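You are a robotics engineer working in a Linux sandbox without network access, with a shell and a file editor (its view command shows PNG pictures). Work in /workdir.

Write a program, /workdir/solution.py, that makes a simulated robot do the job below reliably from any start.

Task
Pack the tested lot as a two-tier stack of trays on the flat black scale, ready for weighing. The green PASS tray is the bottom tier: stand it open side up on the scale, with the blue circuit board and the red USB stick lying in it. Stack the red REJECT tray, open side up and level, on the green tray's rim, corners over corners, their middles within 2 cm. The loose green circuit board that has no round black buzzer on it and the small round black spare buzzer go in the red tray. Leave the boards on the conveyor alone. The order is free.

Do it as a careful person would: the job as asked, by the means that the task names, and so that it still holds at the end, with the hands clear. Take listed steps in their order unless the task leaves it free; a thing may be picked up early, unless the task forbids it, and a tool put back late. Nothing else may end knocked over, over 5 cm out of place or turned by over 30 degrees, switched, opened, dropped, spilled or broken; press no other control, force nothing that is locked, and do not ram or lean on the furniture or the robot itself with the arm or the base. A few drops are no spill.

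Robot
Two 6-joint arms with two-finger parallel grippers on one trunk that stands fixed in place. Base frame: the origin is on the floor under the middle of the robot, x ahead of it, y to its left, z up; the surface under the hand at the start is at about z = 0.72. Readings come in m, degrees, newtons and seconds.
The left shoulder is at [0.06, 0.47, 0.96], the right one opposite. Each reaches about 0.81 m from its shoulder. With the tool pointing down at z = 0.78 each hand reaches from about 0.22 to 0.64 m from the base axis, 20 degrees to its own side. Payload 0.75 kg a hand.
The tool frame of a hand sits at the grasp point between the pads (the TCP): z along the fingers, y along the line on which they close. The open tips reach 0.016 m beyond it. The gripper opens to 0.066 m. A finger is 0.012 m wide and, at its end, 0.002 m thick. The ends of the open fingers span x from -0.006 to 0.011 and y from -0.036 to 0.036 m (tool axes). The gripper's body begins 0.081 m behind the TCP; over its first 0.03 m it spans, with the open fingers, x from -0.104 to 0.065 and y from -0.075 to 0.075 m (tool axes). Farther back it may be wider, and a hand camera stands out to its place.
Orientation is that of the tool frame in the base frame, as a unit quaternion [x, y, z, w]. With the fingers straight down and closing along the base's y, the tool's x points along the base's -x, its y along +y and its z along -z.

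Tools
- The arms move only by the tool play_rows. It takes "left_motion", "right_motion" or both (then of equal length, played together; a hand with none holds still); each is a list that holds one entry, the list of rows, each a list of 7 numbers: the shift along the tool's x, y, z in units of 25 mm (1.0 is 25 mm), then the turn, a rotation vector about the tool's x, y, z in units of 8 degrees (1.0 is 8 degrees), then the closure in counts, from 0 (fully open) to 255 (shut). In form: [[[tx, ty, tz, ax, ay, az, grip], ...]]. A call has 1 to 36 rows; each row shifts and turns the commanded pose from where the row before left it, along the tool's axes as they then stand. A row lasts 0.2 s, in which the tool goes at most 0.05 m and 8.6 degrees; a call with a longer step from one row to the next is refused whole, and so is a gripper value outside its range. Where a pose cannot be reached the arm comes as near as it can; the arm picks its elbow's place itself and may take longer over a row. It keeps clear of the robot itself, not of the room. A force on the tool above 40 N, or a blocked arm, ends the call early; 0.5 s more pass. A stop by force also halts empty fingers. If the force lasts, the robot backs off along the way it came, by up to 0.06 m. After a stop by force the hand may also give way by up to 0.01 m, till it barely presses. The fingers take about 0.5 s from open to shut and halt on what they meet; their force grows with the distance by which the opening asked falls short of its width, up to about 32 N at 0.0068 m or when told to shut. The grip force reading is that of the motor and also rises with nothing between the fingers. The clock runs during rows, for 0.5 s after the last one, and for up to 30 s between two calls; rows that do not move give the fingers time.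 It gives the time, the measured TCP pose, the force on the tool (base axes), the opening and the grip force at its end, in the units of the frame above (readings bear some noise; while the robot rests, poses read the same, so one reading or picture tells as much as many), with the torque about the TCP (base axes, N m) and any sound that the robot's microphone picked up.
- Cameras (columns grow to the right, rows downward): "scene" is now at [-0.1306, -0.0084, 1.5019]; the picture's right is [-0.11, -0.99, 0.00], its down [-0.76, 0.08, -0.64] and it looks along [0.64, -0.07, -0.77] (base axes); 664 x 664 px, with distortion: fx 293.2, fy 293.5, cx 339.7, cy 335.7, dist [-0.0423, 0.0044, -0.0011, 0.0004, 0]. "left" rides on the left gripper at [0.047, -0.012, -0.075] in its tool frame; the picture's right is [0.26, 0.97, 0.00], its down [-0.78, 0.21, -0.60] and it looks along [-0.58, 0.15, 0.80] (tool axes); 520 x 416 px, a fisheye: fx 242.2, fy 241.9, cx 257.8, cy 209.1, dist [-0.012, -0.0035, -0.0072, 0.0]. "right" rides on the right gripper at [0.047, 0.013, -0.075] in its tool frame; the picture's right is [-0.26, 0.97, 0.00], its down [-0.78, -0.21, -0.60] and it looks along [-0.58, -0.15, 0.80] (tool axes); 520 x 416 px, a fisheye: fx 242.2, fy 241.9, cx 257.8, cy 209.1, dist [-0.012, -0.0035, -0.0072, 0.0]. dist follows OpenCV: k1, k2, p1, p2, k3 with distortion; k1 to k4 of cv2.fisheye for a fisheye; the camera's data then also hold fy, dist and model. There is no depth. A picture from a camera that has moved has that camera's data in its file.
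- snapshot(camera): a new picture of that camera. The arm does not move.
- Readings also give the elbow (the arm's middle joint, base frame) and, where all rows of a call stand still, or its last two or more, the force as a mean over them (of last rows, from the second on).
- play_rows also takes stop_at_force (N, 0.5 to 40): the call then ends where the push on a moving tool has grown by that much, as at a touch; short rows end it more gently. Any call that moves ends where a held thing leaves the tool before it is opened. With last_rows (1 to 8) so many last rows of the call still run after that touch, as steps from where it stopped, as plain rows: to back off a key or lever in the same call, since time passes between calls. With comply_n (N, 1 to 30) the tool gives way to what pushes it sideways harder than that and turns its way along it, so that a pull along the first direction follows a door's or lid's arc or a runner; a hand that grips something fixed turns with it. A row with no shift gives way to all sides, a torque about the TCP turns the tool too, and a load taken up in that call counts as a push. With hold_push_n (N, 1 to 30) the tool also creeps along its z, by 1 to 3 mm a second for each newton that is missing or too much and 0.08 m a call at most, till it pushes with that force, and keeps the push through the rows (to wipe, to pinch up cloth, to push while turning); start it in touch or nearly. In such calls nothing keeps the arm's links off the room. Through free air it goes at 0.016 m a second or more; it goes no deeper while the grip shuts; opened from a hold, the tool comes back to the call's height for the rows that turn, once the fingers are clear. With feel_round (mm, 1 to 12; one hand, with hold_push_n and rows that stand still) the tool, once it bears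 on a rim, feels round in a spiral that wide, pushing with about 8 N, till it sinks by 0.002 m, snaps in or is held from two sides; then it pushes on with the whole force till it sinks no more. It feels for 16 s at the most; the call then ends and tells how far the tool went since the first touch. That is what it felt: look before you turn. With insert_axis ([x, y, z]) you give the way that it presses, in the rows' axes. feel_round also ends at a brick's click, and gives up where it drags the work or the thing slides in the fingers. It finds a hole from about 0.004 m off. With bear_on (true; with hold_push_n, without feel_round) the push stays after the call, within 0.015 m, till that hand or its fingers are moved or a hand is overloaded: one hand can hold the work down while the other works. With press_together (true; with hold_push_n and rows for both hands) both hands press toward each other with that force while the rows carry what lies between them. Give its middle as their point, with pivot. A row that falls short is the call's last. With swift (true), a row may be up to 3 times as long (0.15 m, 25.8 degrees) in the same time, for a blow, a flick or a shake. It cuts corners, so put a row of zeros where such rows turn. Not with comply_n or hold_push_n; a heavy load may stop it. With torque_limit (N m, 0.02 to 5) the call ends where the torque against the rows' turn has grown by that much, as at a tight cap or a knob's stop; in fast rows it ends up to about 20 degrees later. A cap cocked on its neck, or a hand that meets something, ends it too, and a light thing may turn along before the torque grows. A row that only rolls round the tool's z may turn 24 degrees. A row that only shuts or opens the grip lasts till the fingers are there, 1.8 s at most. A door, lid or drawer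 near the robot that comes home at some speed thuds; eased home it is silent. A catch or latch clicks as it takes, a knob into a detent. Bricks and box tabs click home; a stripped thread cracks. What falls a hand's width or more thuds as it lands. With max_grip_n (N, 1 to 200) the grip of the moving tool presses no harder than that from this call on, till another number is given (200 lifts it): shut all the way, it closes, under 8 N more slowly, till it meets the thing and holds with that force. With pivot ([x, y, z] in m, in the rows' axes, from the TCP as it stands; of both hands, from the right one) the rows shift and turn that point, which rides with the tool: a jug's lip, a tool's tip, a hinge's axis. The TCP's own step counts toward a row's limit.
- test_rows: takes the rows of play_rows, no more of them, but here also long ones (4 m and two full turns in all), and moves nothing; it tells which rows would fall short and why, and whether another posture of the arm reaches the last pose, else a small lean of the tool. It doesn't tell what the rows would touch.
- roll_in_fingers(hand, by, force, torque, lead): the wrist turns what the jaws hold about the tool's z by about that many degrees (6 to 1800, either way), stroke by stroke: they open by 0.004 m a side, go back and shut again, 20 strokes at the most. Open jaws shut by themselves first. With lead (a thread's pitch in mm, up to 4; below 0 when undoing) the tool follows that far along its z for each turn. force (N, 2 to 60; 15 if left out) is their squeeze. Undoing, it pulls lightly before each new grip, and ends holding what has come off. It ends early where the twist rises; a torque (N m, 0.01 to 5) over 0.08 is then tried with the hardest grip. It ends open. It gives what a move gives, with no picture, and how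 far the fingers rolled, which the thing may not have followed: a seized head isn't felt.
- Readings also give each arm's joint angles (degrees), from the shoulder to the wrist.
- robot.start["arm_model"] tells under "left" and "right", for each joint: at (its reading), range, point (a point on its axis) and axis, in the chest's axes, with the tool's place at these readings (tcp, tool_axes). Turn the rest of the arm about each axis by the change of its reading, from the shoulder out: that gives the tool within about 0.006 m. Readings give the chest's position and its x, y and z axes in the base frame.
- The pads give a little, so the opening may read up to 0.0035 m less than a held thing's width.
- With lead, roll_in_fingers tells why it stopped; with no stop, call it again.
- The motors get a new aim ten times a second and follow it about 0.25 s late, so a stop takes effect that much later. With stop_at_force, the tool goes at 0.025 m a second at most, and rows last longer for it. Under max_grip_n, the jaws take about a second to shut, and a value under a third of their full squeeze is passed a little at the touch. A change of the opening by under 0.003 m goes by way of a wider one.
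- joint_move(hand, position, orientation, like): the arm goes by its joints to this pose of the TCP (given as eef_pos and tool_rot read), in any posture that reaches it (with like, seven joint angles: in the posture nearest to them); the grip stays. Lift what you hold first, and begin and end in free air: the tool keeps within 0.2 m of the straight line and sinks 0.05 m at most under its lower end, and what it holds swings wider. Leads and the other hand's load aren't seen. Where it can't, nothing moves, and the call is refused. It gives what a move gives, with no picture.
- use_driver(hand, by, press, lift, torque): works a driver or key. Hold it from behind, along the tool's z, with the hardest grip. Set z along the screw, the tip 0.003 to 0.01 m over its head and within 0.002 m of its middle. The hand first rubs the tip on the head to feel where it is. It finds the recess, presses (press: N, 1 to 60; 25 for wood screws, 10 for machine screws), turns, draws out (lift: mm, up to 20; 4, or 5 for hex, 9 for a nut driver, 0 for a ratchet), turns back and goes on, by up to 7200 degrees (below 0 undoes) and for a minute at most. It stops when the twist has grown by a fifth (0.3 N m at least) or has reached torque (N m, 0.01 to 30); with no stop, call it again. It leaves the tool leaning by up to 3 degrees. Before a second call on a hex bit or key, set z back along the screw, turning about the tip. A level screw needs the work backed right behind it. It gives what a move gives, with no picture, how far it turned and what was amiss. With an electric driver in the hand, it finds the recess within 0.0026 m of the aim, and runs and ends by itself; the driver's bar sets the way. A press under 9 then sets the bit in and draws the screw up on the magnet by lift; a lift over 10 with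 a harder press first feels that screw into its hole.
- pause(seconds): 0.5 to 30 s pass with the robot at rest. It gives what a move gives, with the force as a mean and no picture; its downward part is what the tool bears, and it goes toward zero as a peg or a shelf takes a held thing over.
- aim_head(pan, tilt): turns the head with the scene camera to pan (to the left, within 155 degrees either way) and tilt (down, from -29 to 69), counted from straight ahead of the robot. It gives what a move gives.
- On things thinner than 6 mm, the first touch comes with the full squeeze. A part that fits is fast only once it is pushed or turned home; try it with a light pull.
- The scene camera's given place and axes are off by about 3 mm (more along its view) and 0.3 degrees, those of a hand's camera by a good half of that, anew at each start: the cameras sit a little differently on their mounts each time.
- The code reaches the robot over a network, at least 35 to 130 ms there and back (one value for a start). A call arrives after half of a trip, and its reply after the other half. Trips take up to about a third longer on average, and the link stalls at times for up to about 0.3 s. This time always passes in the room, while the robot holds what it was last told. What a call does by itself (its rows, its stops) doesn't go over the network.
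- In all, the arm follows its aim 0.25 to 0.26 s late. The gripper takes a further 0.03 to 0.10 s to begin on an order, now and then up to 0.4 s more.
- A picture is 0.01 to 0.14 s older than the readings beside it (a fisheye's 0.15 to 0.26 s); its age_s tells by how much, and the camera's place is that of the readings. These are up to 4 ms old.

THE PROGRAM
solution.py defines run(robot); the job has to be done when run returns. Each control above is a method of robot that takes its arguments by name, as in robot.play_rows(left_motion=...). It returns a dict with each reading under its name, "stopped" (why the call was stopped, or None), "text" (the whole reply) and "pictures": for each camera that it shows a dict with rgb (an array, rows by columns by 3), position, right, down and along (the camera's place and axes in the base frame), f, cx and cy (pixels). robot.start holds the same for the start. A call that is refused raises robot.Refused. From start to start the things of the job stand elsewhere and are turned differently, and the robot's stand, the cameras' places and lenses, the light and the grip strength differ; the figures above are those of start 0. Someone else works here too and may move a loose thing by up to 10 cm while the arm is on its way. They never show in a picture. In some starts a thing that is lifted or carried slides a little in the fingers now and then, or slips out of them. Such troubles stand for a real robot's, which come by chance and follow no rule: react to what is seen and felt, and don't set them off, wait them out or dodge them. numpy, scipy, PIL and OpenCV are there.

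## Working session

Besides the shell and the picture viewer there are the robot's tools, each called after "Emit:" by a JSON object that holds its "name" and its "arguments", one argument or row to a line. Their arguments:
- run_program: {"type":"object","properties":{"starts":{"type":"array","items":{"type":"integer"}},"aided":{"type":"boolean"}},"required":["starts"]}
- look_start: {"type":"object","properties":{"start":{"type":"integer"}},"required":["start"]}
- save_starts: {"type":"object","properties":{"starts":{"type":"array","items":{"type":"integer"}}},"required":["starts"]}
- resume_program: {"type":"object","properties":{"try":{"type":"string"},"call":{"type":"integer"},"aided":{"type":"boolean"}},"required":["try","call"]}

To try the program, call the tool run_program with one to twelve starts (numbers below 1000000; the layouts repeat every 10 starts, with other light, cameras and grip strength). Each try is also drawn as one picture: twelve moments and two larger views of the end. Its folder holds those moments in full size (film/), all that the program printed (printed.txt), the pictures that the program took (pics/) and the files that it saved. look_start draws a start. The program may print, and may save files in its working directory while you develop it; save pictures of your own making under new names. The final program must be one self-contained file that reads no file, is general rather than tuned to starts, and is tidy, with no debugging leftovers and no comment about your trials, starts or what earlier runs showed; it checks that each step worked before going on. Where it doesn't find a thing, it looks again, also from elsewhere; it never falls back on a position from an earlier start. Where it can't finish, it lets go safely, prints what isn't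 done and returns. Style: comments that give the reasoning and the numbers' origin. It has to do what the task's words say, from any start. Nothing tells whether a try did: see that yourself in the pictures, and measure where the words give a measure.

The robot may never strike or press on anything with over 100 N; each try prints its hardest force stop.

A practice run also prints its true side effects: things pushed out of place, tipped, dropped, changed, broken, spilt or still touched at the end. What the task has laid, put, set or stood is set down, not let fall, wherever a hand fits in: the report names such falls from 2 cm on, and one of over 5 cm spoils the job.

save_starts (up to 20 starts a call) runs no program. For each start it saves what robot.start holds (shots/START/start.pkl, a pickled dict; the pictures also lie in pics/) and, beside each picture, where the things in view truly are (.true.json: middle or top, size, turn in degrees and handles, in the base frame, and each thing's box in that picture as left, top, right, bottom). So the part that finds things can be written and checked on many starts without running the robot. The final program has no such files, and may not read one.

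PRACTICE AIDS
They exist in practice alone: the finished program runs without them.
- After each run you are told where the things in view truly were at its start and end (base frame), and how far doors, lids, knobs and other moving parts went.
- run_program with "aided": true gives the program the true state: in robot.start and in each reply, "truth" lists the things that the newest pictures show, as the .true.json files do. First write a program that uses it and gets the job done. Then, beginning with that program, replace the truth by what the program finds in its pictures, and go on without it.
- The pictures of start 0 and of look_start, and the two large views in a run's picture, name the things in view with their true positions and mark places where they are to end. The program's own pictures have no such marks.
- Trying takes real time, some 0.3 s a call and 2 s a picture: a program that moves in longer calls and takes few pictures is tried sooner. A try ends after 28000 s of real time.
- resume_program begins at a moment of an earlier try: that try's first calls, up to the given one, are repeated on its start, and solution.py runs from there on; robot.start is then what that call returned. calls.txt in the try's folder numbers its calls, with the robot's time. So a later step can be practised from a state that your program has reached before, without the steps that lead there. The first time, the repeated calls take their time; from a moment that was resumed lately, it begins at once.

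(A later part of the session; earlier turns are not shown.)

Emit:
{"name": "run_program", "arguments": {
  "starts": [160,161,164,166,169,176,179,32399,162,167],
  "aided": true
}}

```text
start 160: the program ran to its end; ended at 492 s after 259 calls; force stops 0; side effects: none; picture: runs/041_start160/film.png
truly, at the start (base frame, m): pass tray middle [0.38, 0.102, 0.737], turned -90.0 degrees; kitchen scale pan top [0.428, -0.098, 0.738], turned -90.0 degrees; circuit board middle [0.546, 0.141, 0.727], turned -89.0 degrees; pass tray top [0.38, 0.102, 0.723], turned -90.0 degrees; usb stick middle [0.474, -0.226, 0.724], turned 5.0 degrees; reject tray middle [0.378, -0.402, 0.737], turned -90.0 degrees; circuit board without a buzzer middle [0.337, 0.368, 0.726], turned -82.0 degrees; reject tray top [0.378, -0.402, 0.723], turned -90.0 degrees; kitchen scale tare button middle [0.324, -0.153, 0.739], slid to -0.0 (shut 0.0, open 0.002); kitchen scale middle [0.41, -0.098, 0.729], turned -90.0 degrees; black stop button middle [0.6, 0.33, 0.779], slid to -0.0 (shut 0.0, open 0.005); green start button middle [0.6, 0.39, 0.779], slid to -0.0 (shut 0.0, open 0.005); number five board carrier middle [0.63, -0.048, 0.733], turned 0.0 degrees; red emergency stop middle [0.695, 0.335, 0.799], slid to 0.0 (shut 0.0, open 0.008); left second amplifier lead middle [0.791, 0.133, 0.846]; left switch lead middle [0.774, 0.267, 0.853]
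truly, at the end (base frame, m): pass tray middle [0.413, -0.096, 0.755], turned -88.0 degrees; kitchen scale pan top [0.428, -0.098, 0.738], turned -90.0 degrees; pass tray top [0.413, -0.096, 0.741], turned -88.0 degrees; reject tray middle [0.412, -0.096, 0.79], turned 93.0 degrees; circuit board without a buzzer middle [0.415, -0.073, 0.783], turned 5.0 degrees; reject tray top [0.412, -0.096, 0.776], turned 93.0 degrees; spare buzzer middle [0.428, -0.13, 0.782], turned -6.0 degrees; kitchen scale tare button middle [0.324, -0.153, 0.739], slid to -0.0 (shut 0.0, open 0.002); station selector middle [0.6, 0.455, 0.784], turned to 60.0 degrees (shut 0.0, open 120.0); green start button middle [0.6, 0.39, 0.779], slid to -0.0 (shut 0.0, open 0.005); speed dial middle [0.6, 0.525, 0.784], turned to 60.0 degrees (shut 0.0, open 120.0); black stop button middle [0.6, 0.33, 0.779], slid to -0.0 (shut 0.0, open 0.005); kitchen scale middle [0.41, -0.098, 0.729], turned -90.0 degrees; direction switch middle [0.6, 0.595, 0.784], turned to 90.0 degrees (shut 0.0, open 90.0); red emergency stop middle [0.695, 0.335, 0.799], slid to 0.0 (shut 0.0, open 0.008)
truly, parts that move: kitchen scale tare button slides from 0 (shut) to 2 (open) mm: -0 at the start, -0 to -0 on the way, -0 at the end; black stop button slides from 0 (shut) to 5 (open) mm: -0 at the start, -0 to -0 on the way, -0 at the end; green start button slides from 0 (shut) to 5 (open) mm: -0 at the start, -0 to -0 on the way, -0 at the end; red emergency stop slides from 0 (shut) to 8 (open) mm: 0 at the start, 0 to 0 on the way, 0 at the end; station selector turns from 0 (shut) to 120 (open) degrees: 60 at the start, 60 to 60 on the way, 60 at the end; speed dial turns from 0 (shut) to 120 (open) degrees: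 60 at the start, 60 to 60 on the way, 60 at the end; direction switch turns from 0 (shut) to 90 (open) degrees: 90 at the start, 90 to 90 on the way, 90 at the end; main switch turns from 0 (shut) to 90 (open) degrees: 90 at the start, 90 to 90 on the way, 90 at the end
Trying again, as the fingers do not get round the buzzer.

start 161: the program ran to its end; ended at 485 s after 235 calls; force stops 0; side effects: none; picture: runs/041_start161/film.png
truly, at the start (base frame, m): pass tray middle [0.354, 0.275, 0.737], turned -91.0 degrees; kitchen scale pan top [0.428, 0.056, 0.738], turned -90.0 degrees; circuit board middle [0.486, 0.192, 0.727], turned 86.0 degrees; pass tray top [0.354, 0.275, 0.723], turned -91.0 degrees; usb stick middle [0.46, -0.325, 0.724], turned -70.0 degrees; reject tray middle [0.35, -0.175, 0.737], turned -90.0 degrees; circuit board without a buzzer middle [0.341, 0.479, 0.726], turned 156.0 degrees; reject tray top [0.35, -0.175, 0.723], turned -90.0 degrees; spare buzzer middle [0.465, -0.251, 0.725], turned -47.0 degrees; kitchen scale tare button middle [0.324, 0.001, 0.739], slid to -0.0 (shut 0.0, open 0.002); kitchen scale middle [0.41, 0.056, 0.729], turned -90.0 degrees; black stop button middle [0.6, 0.33, 0.779], slid to -0.0 (shut 0.0, open 0.005); green start button middle [0.6, 0.39, 0.779], slid to -0.0 (shut 0.0, open 0.005); station selector middle [0.6, 0.455, 0.784], turned to 60.0 degrees (shut 0.0, open 120.0); red emergency stop middle [0.695, 0.335, 0.799], slid to 0.0 (shut 0.0, open 0.008); speed dial middle [0.6, 0.525, 0.784], turned to 60.0 degrees (shut 0.0, open 120.0)
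truly, at the end (base frame, m): pass tray middle [0.427, 0.053, 0.755], turned -91.0 degrees; kitchen scale pan top [0.428, 0.056, 0.738], turned -90.0 degrees; pass tray top [0.427, 0.053, 0.741], turned -91.0 degrees; usb stick middle [0.417, 0.008, 0.746], turned -1.0 degrees; reject tray middle [0.428, 0.054, 0.79], turned -91.0 degrees; circuit board without a buzzer middle [0.433, 0.076, 0.783], turned 179.0 degrees; reject tray top [0.428, 0.054, 0.776], turned -91.0 degrees; spare buzzer middle [0.428, 0.02, 0.782], turned -19.0 degrees; station selector middle [0.6, 0.455, 0.784], turned to 60.0 degrees (shut 0.0, open 120.0); green start button middle [0.6, 0.39, 0.779], slid to -0.0 (shut 0.0, open 0.005); speed dial middle [0.6, 0.525, 0.784], turned to 60.0 degrees (shut 0.0, open 120.0); black stop button middle [0.6, 0.33, 0.779], slid to -0.0 (shut 0.0, open 0.005); direction switch middle [0.6, 0.595, 0.784], turned to 90.0 degrees (shut 0.0, open 90.0)
truly, parts that move: kitchen scale tare button slides from 0 (shut) to 2 (open) mm: -0 at the start, -0 to -0 on the way, -0 at the end; black stop button slides from 0 (shut) to 5 (open) mm: -0 at the start, -0 to -0 on the way, -0 at the end; green start button slides from 0 (shut) to 5 (open) mm: -0 at the start, -0 to -0 on the way, -0 at the end; station selector turns from 0 (shut) to 120 (open) degrees: 60 at the start, 60 to 60 on the way, 60 at the end; red emergency stop slides from 0 (shut) to 8 (open) mm: 0 at the start, 0 to 0 on the way, 0 at the end; speed dial turns from 0 (shut) to 120 (open) degrees: 60 at the start, 60 to 60 on the way, 60 at the end; direction switch turns from 0 (shut) to 90 (open) degrees: 90 at the start, 90 to 90 on the way, 90 at the end; main switch turns from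 0 (shut) to 90 (open) degrees: 90 at the start, 90 to 90 on the way, 90 at the end

start 164: the program ran to its end; ended at 636 s after 377 calls; force stops 0; side effects: none; picture: runs/041_start164/film.png
truly, at the start (base frame, m): pass tray middle [0.38, 0.154, 0.737], turned -90.0 degrees; kitchen scale pan top [0.428, -0.046, 0.738], turned -90.0 degrees; circuit board middle [0.495, 0.171, 0.727], turned 0.0 degrees; pass tray top [0.38, 0.154, 0.723], turned -90.0 degrees; usb stick middle [0.571, -0.342, 0.724], turned 155.0 degrees; reject tray middle [0.36, -0.314, 0.737], turned -90.0 degrees; circuit board without a buzzer middle [0.414, 0.321, 0.726], turned 144.0 degrees; reject tray top [0.36, -0.314, 0.723], turned -90.0 degrees; spare buzzer middle [0.55, -0.109, 0.725], turned -87.0 degrees; kitchen scale tare button middle [0.324, -0.101, 0.739], slid to -0.0 (shut 0.0, open 0.002); kitchen scale middle [0.41, -0.046, 0.729], turned -90.0 degrees; black stop button middle [0.6, 0.33, 0.779], slid to -0.0 (shut 0.0, open 0.005); green start button middle [0.6, 0.39, 0.779], slid to -0.0 (shut 0.0, open 0.005); red emergency stop middle [0.695, 0.335, 0.799], slid to 0.0 (shut 0.0, open 0.008); station selector middle [0.6, 0.455, 0.784], turned to 60.0 degrees (shut 0.0, open 120.0); number five board carrier middle [0.63, 0.004, 0.733], turned 0.0 degrees
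truly, at the end (base frame, m): pass tray middle [0.422, -0.045, 0.755], turned -90.0 degrees; kitchen scale pan top [0.428, -0.046, 0.738], turned -90.0 degrees; pass tray top [0.422, -0.045, 0.741], turned -90.0 degrees; reject tray middle [0.422, -0.045, 0.79], turned -90.0 degrees; circuit board without a buzzer middle [0.428, -0.026, 0.783], turned 180.0 degrees; reject tray top [0.422, -0.045, 0.776], turned -90.0 degrees; spare buzzer middle [0.437, -0.082, 0.782], turned -179.0 degrees; station selector middle [0.6, 0.455, 0.784], turned to 60.0 degrees (shut 0.0, open 120.0); green start button middle [0.6, 0.39, 0.779], slid to -0.0 (shut 0.0, open 0.005); kitchen scale tare button middle [0.324, -0.101, 0.739], slid to -0.0 (shut 0.0, open 0.002); speed dial middle [0.6, 0.525, 0.784], turned to 60.0 degrees (shut 0.0, open 120.0); black stop button middle [0.6, 0.33, 0.779], slid to -0.0 (shut 0.0, open 0.005); direction switch middle [0.6, 0.595, 0.784], turned to 90.0 degrees (shut 0.0, open 90.0); kitchen scale middle [0.41, -0.046, 0.729], turned -90.0 degrees; red emergency stop middle [0.695, 0.335, 0.799], slid to 0.0 (shut 0.0, open 0.008)
truly, parts that move: kitchen scale tare button slides from 0 (shut) to 2 (open) mm: -0 at the start, -0 to -0 on the way, -0 at the end; black stop button slides from 0 (shut) to 5 (open) mm: -0 at the start, -0 to -0 on the way, -0 at the end; green start button slides from 0 (shut) to 5 (open) mm: -0 at the start, -0 to -0 on the way, -0 at the end; red emergency stop slides from 0 (shut) to 8 (open) mm: 0 at the start, 0 to 0 on the way, 0 at the end; station selector turns from 0 (shut) to 120 (open) degrees: 60 at the start, 60 to 60 on the way, 60 at the end; speed dial turns from 0 (shut) to 120 (open)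 degrees: 60 at the start, 60 to 60 on the way, 60 at the end; direction switch turns from 0 (shut) to 90 (open) degrees: 90 at the start, 90 to 90 on the way, 90 at the end; right near clamp jaw slides from 0 (shut) to 60 (open) mm: 0.3 at the start, 0.3 to 0.3 on the way, 0.3 at the end
Trying again, as the fingers do not get round the buzzer.

start 166: the program ran to its end; ended at 450 s after 219 calls; force stops 0; side effects: none; picture: runs/041_start166/film.png
truly, at the start (base frame, m): pass tray middle [0.383, 0.231, 0.737], turned 100.0 degrees; kitchen scale pan top [0.428, 0.041, 0.738], turned -90.0 degrees; circuit board middle [0.546, 0.221, 0.727], turned 145.0 degrees; pass tray top [0.383, 0.231, 0.723], turned 100.0 degrees; usb stick middle [0.52, -0.351, 0.724], turned -8.0 degrees; reject tray middle [0.377, -0.272, 0.737], turned -90.0 degrees; circuit board without a buzzer middle [0.473, 0.396, 0.726], turned -7.0 degrees; reject tray top [0.377, -0.272, 0.723], turned -90.0 degrees; spare buzzer middle [0.526, -0.144, 0.725], turned 100.0 degrees; kitchen scale tare button middle [0.324, -0.014, 0.739], slid to -0.0 (shut 0.0, open 0.002); kitchen scale middle [0.41, 0.041, 0.729], turned -90.0 degrees; number five board carrier middle [0.63, 0.091, 0.733], turned 0.0 degrees; right cylinder cable middle [0.782, -0.191, 0.851]; right switch lead middle [0.774, -0.233, 0.853]; black stop button middle [0.6, 0.33, 0.779], slid to -0.0 (shut 0.0, open 0.005); right amplifier lead middle [0.786, -0.057, 0.814]
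truly, at the end (base frame, m): pass tray middle [0.421, 0.041, 0.755], turned 90.0 degrees; kitchen scale pan top [0.428, 0.041, 0.738], turned -90.0 degrees; pass tray top [0.421, 0.041, 0.741], turned 90.0 degrees; usb stick middle [0.414, -0.004, 0.746], turned 0.0 degrees; reject tray middle [0.42, 0.042, 0.79], turned -90.0 degrees; circuit board without a buzzer middle [0.428, 0.062, 0.783], turned 1.0 degrees; reject tray top [0.42, 0.042, 0.776], turned -90.0 degrees; spare buzzer middle [0.407, 0.004, 0.782], turned 130.0 degrees; station selector middle [0.6, 0.455, 0.784], turned to 60.0 degrees (shut 0.0, open 120.0); green start button middle [0.6, 0.39, 0.779], slid to -0.0 (shut 0.0, open 0.005); speed dial middle [0.6, 0.525, 0.784], turned to 60.0 degrees (shut 0.0, open 120.0); black stop button middle [0.6, 0.33, 0.779], slid to -0.0 (shut 0.0, open 0.005); direction switch middle [0.6, 0.595, 0.784], turned to 90.0 degrees (shut 0.0, open 90.0); kitchen scale tare button middle [0.324, -0.014, 0.739], slid to -0.0 (shut 0.0, open 0.002); red emergency stop middle [0.695, 0.335, 0.799], slid to 0.0 (shut 0.0, open 0.008)
truly, parts that move: kitchen scale tare button slides from 0 (shut) to 2 (open) mm: -0 at the start, -0 to -0 on the way, -0 at the end; black stop button slides from 0 (shut) to 5 (open) mm: -0 at the start, -0 to -0 on the way, -0 at the end; station selector turns from 0 (shut) to 120 (open) degrees: 60 at the start, 60 to 60 on the way, 60 at the end; green start button slides from 0 (shut) to 5 (open) mm: -0 at the start, -0 to -0 on the way, -0 at the end; speed dial turns from 0 (shut) to 120 (open) degrees: 60 at the start, 60 to 60 on the way, 60 at the end; direction switch turns from 0 (shut) to 90 (open) degrees: 90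 at the start, 90 to 90 on the way, 90 at the end; main switch turns from 0 (shut) to 90 (open) degrees: 90 at the start, 90 to 90 on the way, 90 at the end; red emergency stop slides from 0 (shut) to 8 (open) mm: 0 at the start, 0 to 0 on the way, 0 at the end

start 169: the program ran to its end; ended at 560 s after 307 calls; force stops 0; side effects: none; picture: runs/041_start169/film.png
truly, at the start (base frame, m): pass tray middle [0.347, 0.221, 0.737], turned -107.0 degrees; kitchen scale pan top [0.395, 0.0, 0.738], turned -90.0 degrees; circuit board middle [0.597, 0.196, 0.727], turned -129.0 degrees; pass tray top [0.347, 0.221, 0.723], turned -107.0 degrees; usb stick middle [0.568, -0.347, 0.724], turned 168.0 degrees; reject tray middle [0.36, -0.296, 0.737], turned -90.0 degrees; circuit board without a buzzer middle [0.477, 0.331, 0.726], turned 7.0 degrees; reject tray top [0.36, -0.296, 0.723], turned -90.0 degrees; spare buzzer middle [0.401, -0.111, 0.725], turned 0.0 degrees; kitchen scale middle [0.377, 0.0, 0.729], turned -90.0 degrees; kitchen scale tare button middle [0.291, -0.055, 0.739], slid to -0.0 (shut 0.0, open 0.002); black stop button middle [0.6, 0.33, 0.779], slid to -0.0 (shut 0.0, open 0.005); number five board carrier middle [0.597, 0.05, 0.733], turned 0.0 degrees; green start button middle [0.6, 0.39, 0.779], slid to -0.0 (shut 0.0, open 0.005); red emergency stop middle [0.695, 0.335, 0.799], slid to 0.0 (shut 0.0, open 0.008); station selector middle [0.6, 0.455, 0.784], turned to 60.0 degrees (shut 0.0, open 120.0)
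truly, at the end (base frame, m): pass tray middle [0.395, -0.002, 0.755], turned -89.0 degrees; kitchen scale pan top [0.395, 0.0, 0.738], turned -90.0 degrees; pass tray top [0.395, -0.002, 0.741], turned -89.0 degrees; reject tray middle [0.393, -0.001, 0.79], turned -89.0 degrees; circuit board without a buzzer middle [0.392, 0.02, 0.783], turned 1.0 degrees; reject tray top [0.393, -0.001, 0.776], turned -89.0 degrees; spare buzzer middle [0.405, -0.039, 0.782], turned -1.0 degrees; station selector middle [0.6, 0.455, 0.784], turned to 60.0 degrees (shut 0.0, open 120.0); green start button middle [0.6, 0.39, 0.779], slid to -0.0 (shut 0.0, open 0.005); speed dial middle [0.6, 0.525, 0.784], turned to 60.0 degrees (shut 0.0, open 120.0); black stop button middle [0.6, 0.33, 0.779], slid to -0.0 (shut 0.0, open 0.005); direction switch middle [0.6, 0.595, 0.784], turned to 90.0 degrees (shut 0.0, open 90.0); kitchen scale tare button middle [0.291, -0.055, 0.739], slid to -0.0 (shut 0.0, open 0.002)
truly, parts that move: kitchen scale tare button slides from 0 (shut) to 2 (open) mm: -0 at the start, -0 to -0 on the way, -0 at the end; black stop button slides from 0 (shut) to 5 (open) mm: -0 at the start, -0 to -0 on the way, -0 at the end; green start button slides from 0 (shut) to 5 (open) mm: -0 at the start, -0 to -0 on the way, -0 at the end; red emergency stop slides from 0 (shut) to 8 (open) mm: 0 at the start, 0 to 0 on the way, 0 at the end; station selector turns from 0 (shut) to 120 (open) degrees: 60 at the start, 60 to 60 on the way, 60 at the end; speed dial turns from 0 (shut) to 120 (open) degrees: 60 at the start, 60 to 60 on the way, 60 at the end; direction switch turns from 0 (shut) to 90 (open) degrees: 90 at the start, 90 to 90 on the way, 90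 at the end; main switch turns from 0 (shut) to 90 (open) degrees: 90 at the start, 90 to 90 on the way, 90 at the end
Trying again, as the fingers do not get round the buzzer.

start 176: the program ran to its end; ended at 455 s after 229 calls; force stops 0; side effects: none; picture: runs/041_start176/film.png
truly, at the start (base frame, m): pass tray middle [0.383, 0.231, 0.737], turned 100.0 degrees; kitchen scale pan top [0.428, 0.041, 0.738], turned -90.0 degrees; circuit board middle [0.546, 0.221, 0.727], turned 145.0 degrees; pass tray top [0.383, 0.231, 0.723], turned 100.0 degrees; usb stick middle [0.52, -0.351, 0.724], turned -8.0 degrees; reject tray middle [0.377, -0.272, 0.737], turned -90.0 degrees; circuit board without a buzzer middle [0.473, 0.396, 0.726], turned -7.0 degrees; reject tray top [0.377, -0.272, 0.723], turned -90.0 degrees; spare buzzer middle [0.526, -0.144, 0.725], turned 100.0 degrees; black stop button middle [0.6, 0.33, 0.779], slid to -0.0 (shut 0.0, open 0.005); green start button middle [0.6, 0.39, 0.779], slid to -0.0 (shut 0.0, open 0.005); station selector middle [0.6, 0.455, 0.784], turned to 60.0 degrees (shut 0.0, open 120.0); red emergency stop middle [0.695, 0.335, 0.799], slid to 0.0 (shut 0.0, open 0.008); kitchen scale tare button middle [0.324, -0.014, 0.739], slid to -0.0 (shut 0.0, open 0.002); kitchen scale middle [0.41, 0.041, 0.729], turned -90.0 degrees; number five board carrier middle [0.63, 0.091, 0.733], turned 0.0 degrees
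truly, at the end (base frame, m): pass tray middle [0.418, 0.042, 0.755], turned 91.0 degrees; kitchen scale pan top [0.428, 0.041, 0.738], turned -90.0 degrees; pass tray top [0.418, 0.042, 0.741], turned 91.0 degrees; reject tray middle [0.417, 0.042, 0.79], turned -89.0 degrees; circuit board without a buzzer middle [0.42, 0.061, 0.783], turned 2.0 degrees; reject tray top [0.417, 0.042, 0.776], turned -89.0 degrees; spare buzzer middle [0.406, 0.005, 0.782], turned 131.0 degrees; station selector middle [0.6, 0.455, 0.784], turned to 60.0 degrees (shut 0.0, open 120.0); green start button middle [0.6, 0.39, 0.779], slid to -0.0 (shut 0.0, open 0.005); speed dial middle [0.6, 0.525, 0.784], turned to 60.0 degrees (shut 0.0, open 120.0); black stop button middle [0.6, 0.33, 0.779], slid to -0.0 (shut 0.0, open 0.005); direction switch middle [0.6, 0.595, 0.784], turned to 90.0 degrees (shut 0.0, open 90.0); kitchen scale tare button middle [0.324, -0.014, 0.739], slid to -0.0 (shut 0.0, open 0.002); red emergency stop middle [0.695, 0.335, 0.799], slid to 0.0 (shut 0.0, open 0.008)
truly, parts that move: black stop button slides from 0 (shut) to 5 (open) mm: -0 at the start, -0 to -0 on the way, -0 at the end; green start button slides from 0 (shut) to 5 (open) mm: -0 at the start, -0 to -0 on the way, -0 at the end; station selector turns from 0 (shut) to 120 (open) degrees: 60 at the start, 60 to 60 on the way, 60 at the end; red emergency stop slides from 0 (shut) to 8 (open) mm: 0 at the start, 0 to 0 on the way, 0 at the end; kitchen scale tare button slides from 0 (shut) to 2 (open) mm: -0 at the start, -0 to -0 on the way, -0 at the end; speed dial turns from 0 (shut) to 120 (open) degrees: 60 at the start, 60 to 60 on the way, 60 at the end; direction switch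 turns from 0 (shut) to 90 (open) degrees: 90 at the start, 90 to 90 on the way, 90 at the end; main switch turns from 0 (shut) to 90 (open) degrees: 90 at the start, 90 to 90 on the way, 90 at the end

start 179: the program ran to its end; ended at 588 s after 323 calls; force stops 0; side effects: none; picture: runs/041_start179/film.png
truly, at the start (base frame, m): pass tray middle [0.347, 0.221, 0.737], turned -107.0 degrees; kitchen scale pan top [0.395, 0.0, 0.738], turned -90.0 degrees; circuit board middle [0.597, 0.196, 0.727], turned -130.0 degrees; pass tray top [0.347, 0.221, 0.723], turned -107.0 degrees; usb stick middle [0.568, -0.347, 0.724], turned 168.0 degrees; reject tray middle [0.36, -0.296, 0.737], turned -90.0 degrees; circuit board without a buzzer middle [0.477, 0.331, 0.726], turned 7.0 degrees; reject tray top [0.36, -0.296, 0.723], turned -90.0 degrees; spare buzzer middle [0.401, -0.111, 0.725], turned 0.0 degrees; black stop button middle [0.6, 0.33, 0.779], slid to -0.0 (shut 0.0, open 0.005); kitchen scale tare button middle [0.291, -0.055, 0.739], slid to -0.0 (shut 0.0, open 0.002); kitchen scale middle [0.377, 0.0, 0.729], turned -90.0 degrees; green start button middle [0.6, 0.39, 0.779], slid to -0.0 (shut 0.0, open 0.005); station selector middle [0.6, 0.455, 0.784], turned to 60.0 degrees (shut 0.0, open 120.0); red emergency stop middle [0.695, 0.335, 0.799], slid to 0.0 (shut 0.0, open 0.008); number five board carrier middle [0.597, 0.05, 0.733], turned 0.0 degrees
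truly, at the end (base frame, m): pass tray middle [0.391, -0.003, 0.755], turned -90.0 degrees; kitchen scale pan top [0.395, 0.0, 0.738], turned -90.0 degrees; pass tray top [0.391, -0.003, 0.741], turned -90.0 degrees; reject tray middle [0.392, -0.002, 0.79], turned -89.0 degrees; circuit board without a buzzer middle [0.392, 0.017, 0.783], turned 1.0 degrees; reject tray top [0.392, -0.002, 0.776], turned -89.0 degrees; spare buzzer middle [0.404, -0.04, 0.782], turned -1.0 degrees; station selector middle [0.6, 0.455, 0.784], turned to 60.0 degrees (shut 0.0, open 120.0); green start button middle [0.6, 0.39, 0.779], slid to -0.0 (shut 0.0, open 0.005); speed dial middle [0.6, 0.525, 0.784], turned to 60.0 degrees (shut 0.0, open 120.0); black stop button middle [0.6, 0.33, 0.779], slid to -0.0 (shut 0.0, open 0.005); direction switch middle [0.6, 0.595, 0.784], turned to 90.0 degrees (shut 0.0, open 90.0); kitchen scale tare button middle [0.291, -0.055, 0.739], slid to -0.0 (shut 0.0, open 0.002)
truly, parts that move: black stop button slides from 0 (shut) to 5 (open) mm: -0 at the start, -0 to -0 on the way, -0 at the end; kitchen scale tare button slides from 0 (shut) to 2 (open) mm: -0 at the start, -0 to -0 on the way, -0 at the end; green start button slides from 0 (shut) to 5 (open) mm: -0 at the start, -0 to -0 on the way, -0 at the end; station selector turns from 0 (shut) to 120 (open) degrees: 60 at the start, 60 to 60 on the way, 60 at the end; red emergency stop slides from 0 (shut) to 8 (open) mm: 0 at the start, 0 to 0 on the way, 0 at the end; speed dial turns from 0 (shut) to 120 (open) degrees: 60 at the start, 60 to 60 on the way, 60 at the end; direction switch turns from 0 (shut) to 90 (open) degrees: 90 at the start, 90 to 90 on the way, 90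 at the end; main switch turns from 0 (shut) to 90 (open) degrees: 90 at the start, 90 to 90 on the way, 90 at the end
Trying again, as the fingers do not get round the buzzer.

start 32399: the program ran to its end; ended at 422 s after 222 calls; force stops 0; side effects: none; picture: runs/041_start32399/film.png
truly, at the start (base frame, m): pass tray middle [0.347, 0.221, 0.737], turned -107.0 degrees; kitchen scale pan top [0.395, 0.0, 0.738], turned -90.0 degrees; circuit board middle [0.597, 0.196, 0.727], turned -129.0 degrees; pass tray top [0.347, 0.221, 0.723], turned -107.0 degrees; usb stick middle [0.568, -0.347, 0.724], turned 168.0 degrees; reject tray middle [0.36, -0.296, 0.737], turned -90.0 degrees; circuit board without a buzzer middle [0.477, 0.331, 0.726], turned 7.0 degrees; reject tray top [0.36, -0.296, 0.723], turned -90.0 degrees; spare buzzer middle [0.401, -0.111, 0.725], turned 0.0 degrees; kitchen scale tare button middle [0.291, -0.055, 0.739], slid to -0.0 (shut 0.0, open 0.002); kitchen scale middle [0.377, 0.0, 0.729], turned -90.0 degrees; black stop button middle [0.6, 0.33, 0.779], slid to -0.0 (shut 0.0, open 0.005); number five board carrier middle [0.597, 0.05, 0.733], turned 0.0 degrees; green start button middle [0.6, 0.39, 0.779], slid to -0.0 (shut 0.0, open 0.005); red emergency stop middle [0.695, 0.335, 0.799], slid to 0.0 (shut 0.0, open 0.008); station selector middle [0.6, 0.455, 0.784], turned to 60.0 degrees (shut 0.0, open 120.0)
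truly, at the end (base frame, m): pass tray middle [0.395, -0.007, 0.755], turned -90.0 degrees; kitchen scale pan top [0.395, 0.0, 0.738], turned -90.0 degrees; pass tray top [0.395, -0.007, 0.741], turned -90.0 degrees; reject tray middle [0.396, -0.006, 0.79], turned -90.0 degrees; circuit board without a buzzer middle [0.395, 0.017, 0.783], turned -1.0 degrees; reject tray top [0.396, -0.006, 0.776], turned -90.0 degrees; spare buzzer middle [0.411, -0.042, 0.782], turned -2.0 degrees; station selector middle [0.6, 0.455, 0.784], turned to 60.0 degrees (shut 0.0, open 120.0); green start button middle [0.6, 0.39, 0.779], slid to -0.0 (shut 0.0, open 0.005); speed dial middle [0.6, 0.525, 0.784], turned to 60.0 degrees (shut 0.0, open 120.0); black stop button middle [0.6, 0.33, 0.779], slid to -0.0 (shut 0.0, open 0.005); direction switch middle [0.6, 0.595, 0.784], turned to 90.0 degrees (shut 0.0, open 90.0); kitchen scale tare button middle [0.291, -0.055, 0.739], slid to -0.0 (shut 0.0, open 0.002); red emergency stop middle [0.695, 0.335, 0.799], slid to 0.0 (shut 0.0, open 0.008)
truly, parts that move: kitchen scale tare button slides from 0 (shut) to 2 (open) mm: -0 at the start, -0 to -0 on the way, -0 at the end; black stop button slides from 0 (shut) to 5 (open) mm: -0 at the start, -0 to -0 on the way, -0 at the end; green start button slides from 0 (shut) to 5 (open) mm: -0 at the start, -0 to -0 on the way, -0 at the end; red emergency stop slides from 0 (shut) to 8 (open) mm: 0 at the start, 0 to 0 on the way, 0 at the end; station selector turns from 0 (shut) to 120 (open) degrees: 60 at the start, 60 to 60 on the way, 60 at the end; speed dial turns from 0 (shut) to 120 (open) degrees: 60 at the start, 60 to 60 on the way, 60 at the end; direction switch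 turns from 0 (shut) to 90 (open) degrees: 90 at the start, 90 to 90 on the way, 90 at the end; main switch turns from 0 (shut) to 90 (open) degrees: 90 at the start, 90 to 90 on the way, 90 at the end

start 162: the program ran to its end; ended at 487 s after 231 calls; force stops 0; side effects: none; picture: runs/041_start162/film.png
truly, at the start (base frame, m): pass tray middle [0.294, 0.134, 0.737], turned -89.0 degrees; kitchen scale pan top [0.378, -0.082, 0.738], turned -90.0 degrees; circuit board middle [0.457, 0.101, 0.727], turned 148.0 degrees; pass tray top [0.294, 0.134, 0.723], turned -89.0 degrees; usb stick middle [0.575, -0.283, 0.724], turned -105.0 degrees; reject tray middle [0.365, -0.406, 0.737], turned -90.0 degrees; circuit board without a buzzer middle [0.407, 0.346, 0.726], turned -90.0 degrees; reject tray top [0.365, -0.406, 0.723], turned -90.0 degrees; kitchen scale tare button middle [0.274, -0.137, 0.739], slid to -0.0 (shut 0.0, open 0.002); kitchen scale middle [0.36, -0.082, 0.729], turned -90.0 degrees; black stop button middle [0.55, 0.28, 0.779], slid to -0.0 (shut 0.0, open 0.005); green start button middle [0.55, 0.34, 0.779], slid to -0.0 (shut 0.0, open 0.005); red emergency stop middle [0.645, 0.285, 0.799], slid to 0.0 (shut 0.0, open 0.008); right switch lead middle [0.724, -0.283, 0.853]; station selector middle [0.55, 0.405, 0.784], turned to 60.0 degrees (shut 0.0, open 120.0); number five board carrier middle [0.58, -0.032, 0.733], turned 0.0 degrees
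truly, at the end (base frame, m): pass tray middle [0.371, -0.084, 0.755], turned -90.0 degrees; kitchen scale pan top [0.378, -0.082, 0.738], turned -90.0 degrees; pass tray top [0.371, -0.084, 0.741], turned -90.0 degrees; reject tray middle [0.372, -0.082, 0.79], turned 91.0 degrees; circuit board without a buzzer middle [0.378, -0.065, 0.783], turned -180.0 degrees; reject tray top [0.372, -0.082, 0.776], turned 91.0 degrees; spare buzzer middle [0.384, -0.121, 0.782], turned -40.0 degrees; station selector middle [0.55, 0.405, 0.784], turned to 60.0 degrees (shut 0.0, open 120.0); speed dial middle [0.55, 0.475, 0.784], turned to 60.0 degrees (shut 0.0, open 120.0); kitchen scale tare button middle [0.274, -0.137, 0.739], slid to -0.0 (shut 0.0, open 0.002); direction switch middle [0.55, 0.545, 0.784], turned to 90.0 degrees (shut 0.0, open 90.0); green start button middle [0.55, 0.34, 0.779], slid to -0.0 (shut 0.0, open 0.005); black stop button middle [0.55, 0.28, 0.779], slid to -0.0 (shut 0.0, open 0.005); kitchen scale middle [0.36, -0.082, 0.729], turned -90.0 degrees; red emergency stop middle [0.645, 0.285, 0.799], slid to 0.0 (shut 0.0, open 0.008); blue spot switch middle [0.645, 0.615, 0.784], turned to 90.0 degrees (shut 0.0, open 90.0)
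truly, parts that move: kitchen scale tare button slides from 0 (shut) to 2 (open) mm: -0 at the start, -0 to -0 on the way, -0 at the end; black stop button slides from 0 (shut) to 5 (open) mm: -0 at the start, -0 to -0 on the way, -0 at the end; green start button slides from 0 (shut) to 5 (open) mm: -0 at the start, -0 to -0 on the way, -0 at the end; red emergency stop slides from 0 (shut) to 8 (open) mm: 0 at the start, 0 to 0 on the way, 0 at the end; station selector turns from 0 (shut) to 120 (open) degrees: 60 at the start, 60 to 60 on the way, 60 at the end; speed dial turns from 0 (shut) to 120 (open) degrees: 60 at the start, 60 to 60 on the way, 60 at the end; direction switch turns from 0 (shut) to 90 (open) degrees: 90 at the start, 90 to 90 on the way, 90 at the end; main switch turns from 0 (shut) to 90 (open) degrees: 90 at the start, 90 to 90 on the way, 90 at the end
Trying again, as the USB stick is not where it was seen.

start 167: the program ran to its end; ended at 439 s after 221 calls; force stops 0; side effects: none; picture: runs/041_start167/film.png
truly, at the start (base frame, m): pass tray middle [0.363, 0.213, 0.737], turned -174.0 degrees; kitchen scale pan top [0.378, -0.116, 0.738], turned -90.0 degrees; circuit board middle [0.468, 0.099, 0.727], turned 90.0 degrees; pass tray top [0.363, 0.213, 0.723], turned -174.0 degrees; usb stick middle [0.514, -0.249, 0.724], turned -29.0 degrees; reject tray middle [0.346, -0.367, 0.737], turned -90.0 degrees; circuit board without a buzzer middle [0.368, 0.357, 0.726], turned 174.0 degrees; reject tray top [0.346, -0.367, 0.723], turned -90.0 degrees; spare buzzer middle [0.462, -0.26, 0.725], turned 29.0 degrees; kitchen scale tare button middle [0.274, -0.171, 0.739], slid to -0.0 (shut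 0.0, open 0.002); kitchen scale middle [0.36, -0.116, 0.729], turned -90.0 degrees; black stop button middle [0.55, 0.28, 0.779], slid to -0.0 (shut 0.0, open 0.005); green start button middle [0.55, 0.34, 0.779], slid to -0.0 (shut 0.0, open 0.005); number five board carrier middle [0.58, -0.066, 0.733], turned 0.0 degrees; red emergency stop middle [0.645, 0.285, 0.799], slid to 0.0 (shut 0.0, open 0.008); station selector middle [0.55, 0.405, 0.784], turned to 60.0 degrees (shut 0.0, open 120.0)
truly, at the end (base frame, m): pass tray middle [0.37, -0.113, 0.755], turned 90.0 degrees; kitchen scale pan top [0.378, -0.116, 0.738], turned -90.0 degrees; pass tray top [0.37, -0.113, 0.741], turned 90.0 degrees; reject tray middle [0.371, -0.113, 0.79], turned 90.0 degrees; circuit board without a buzzer middle [0.372, -0.097, 0.783], turned -180.0 degrees; reject tray top [0.371, -0.113, 0.776], turned 90.0 degrees; spare buzzer middle [0.359, -0.156, 0.782], turned 36.0 degrees; station selector middle [0.55, 0.405, 0.784], turned to 60.0 degrees (shut 0.0, open 120.0); kitchen scale tare button middle [0.274, -0.171, 0.739], slid to -0.0 (shut 0.0, open 0.002); speed dial middle [0.55, 0.475, 0.784], turned to 60.0 degrees (shut 0.0, open 120.0); green start button middle [0.55, 0.34, 0.779], slid to -0.0 (shut 0.0, open 0.005); direction switch middle [0.55, 0.545, 0.784], turned to 90.0 degrees (shut 0.0, open 90.0); black stop button middle [0.55, 0.28, 0.779], slid to -0.0 (shut 0.0, open 0.005); kitchen scale middle [0.36, -0.116, 0.729], turned -90.0 degrees; red emergency stop middle [0.645, 0.285, 0.799], slid to 0.0 (shut 0.0, open 0.008); blue spot switch middle [0.645, 0.615, 0.784], turned to 90.0 degrees (shut 0.0, open 90.0)
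truly, parts that move: kitchen scale tare button slides from 0 (shut) to 2 (open) mm: -0 at the start, -0 to -0 on the way, -0 at the end; black stop button slides from 0 (shut) to 5 (open) mm: -0 at the start, -0 to -0 on the way, -0 at the end; green start button slides from 0 (shut) to 5 (open) mm: -0 at the start, -0 to -0 on the way, -0 at the end; red emergency stop slides from 0 (shut) to 8 (open) mm: 0 at the start, 0 to 0 on the way, 0 at the end; station selector turns from 0 (shut) to 120 (open) degrees: 60 at the start, 60 to 60 on the way, 60 at the end; speed dial turns from 0 (shut) to 120 (open) degrees: 60 at the start, 60 to 60 on the way, 60 at the end; direction switch turns from 0 (shut) to 90 (open) degrees: 90 at the start, 90 to 90 on the way, 90 at the end; right near clamp jaw slides from 0 (shut) to 60 (open) mm: 0.3 at the start, 0.3 to 0.3 on the way, 0.3 at the end
```

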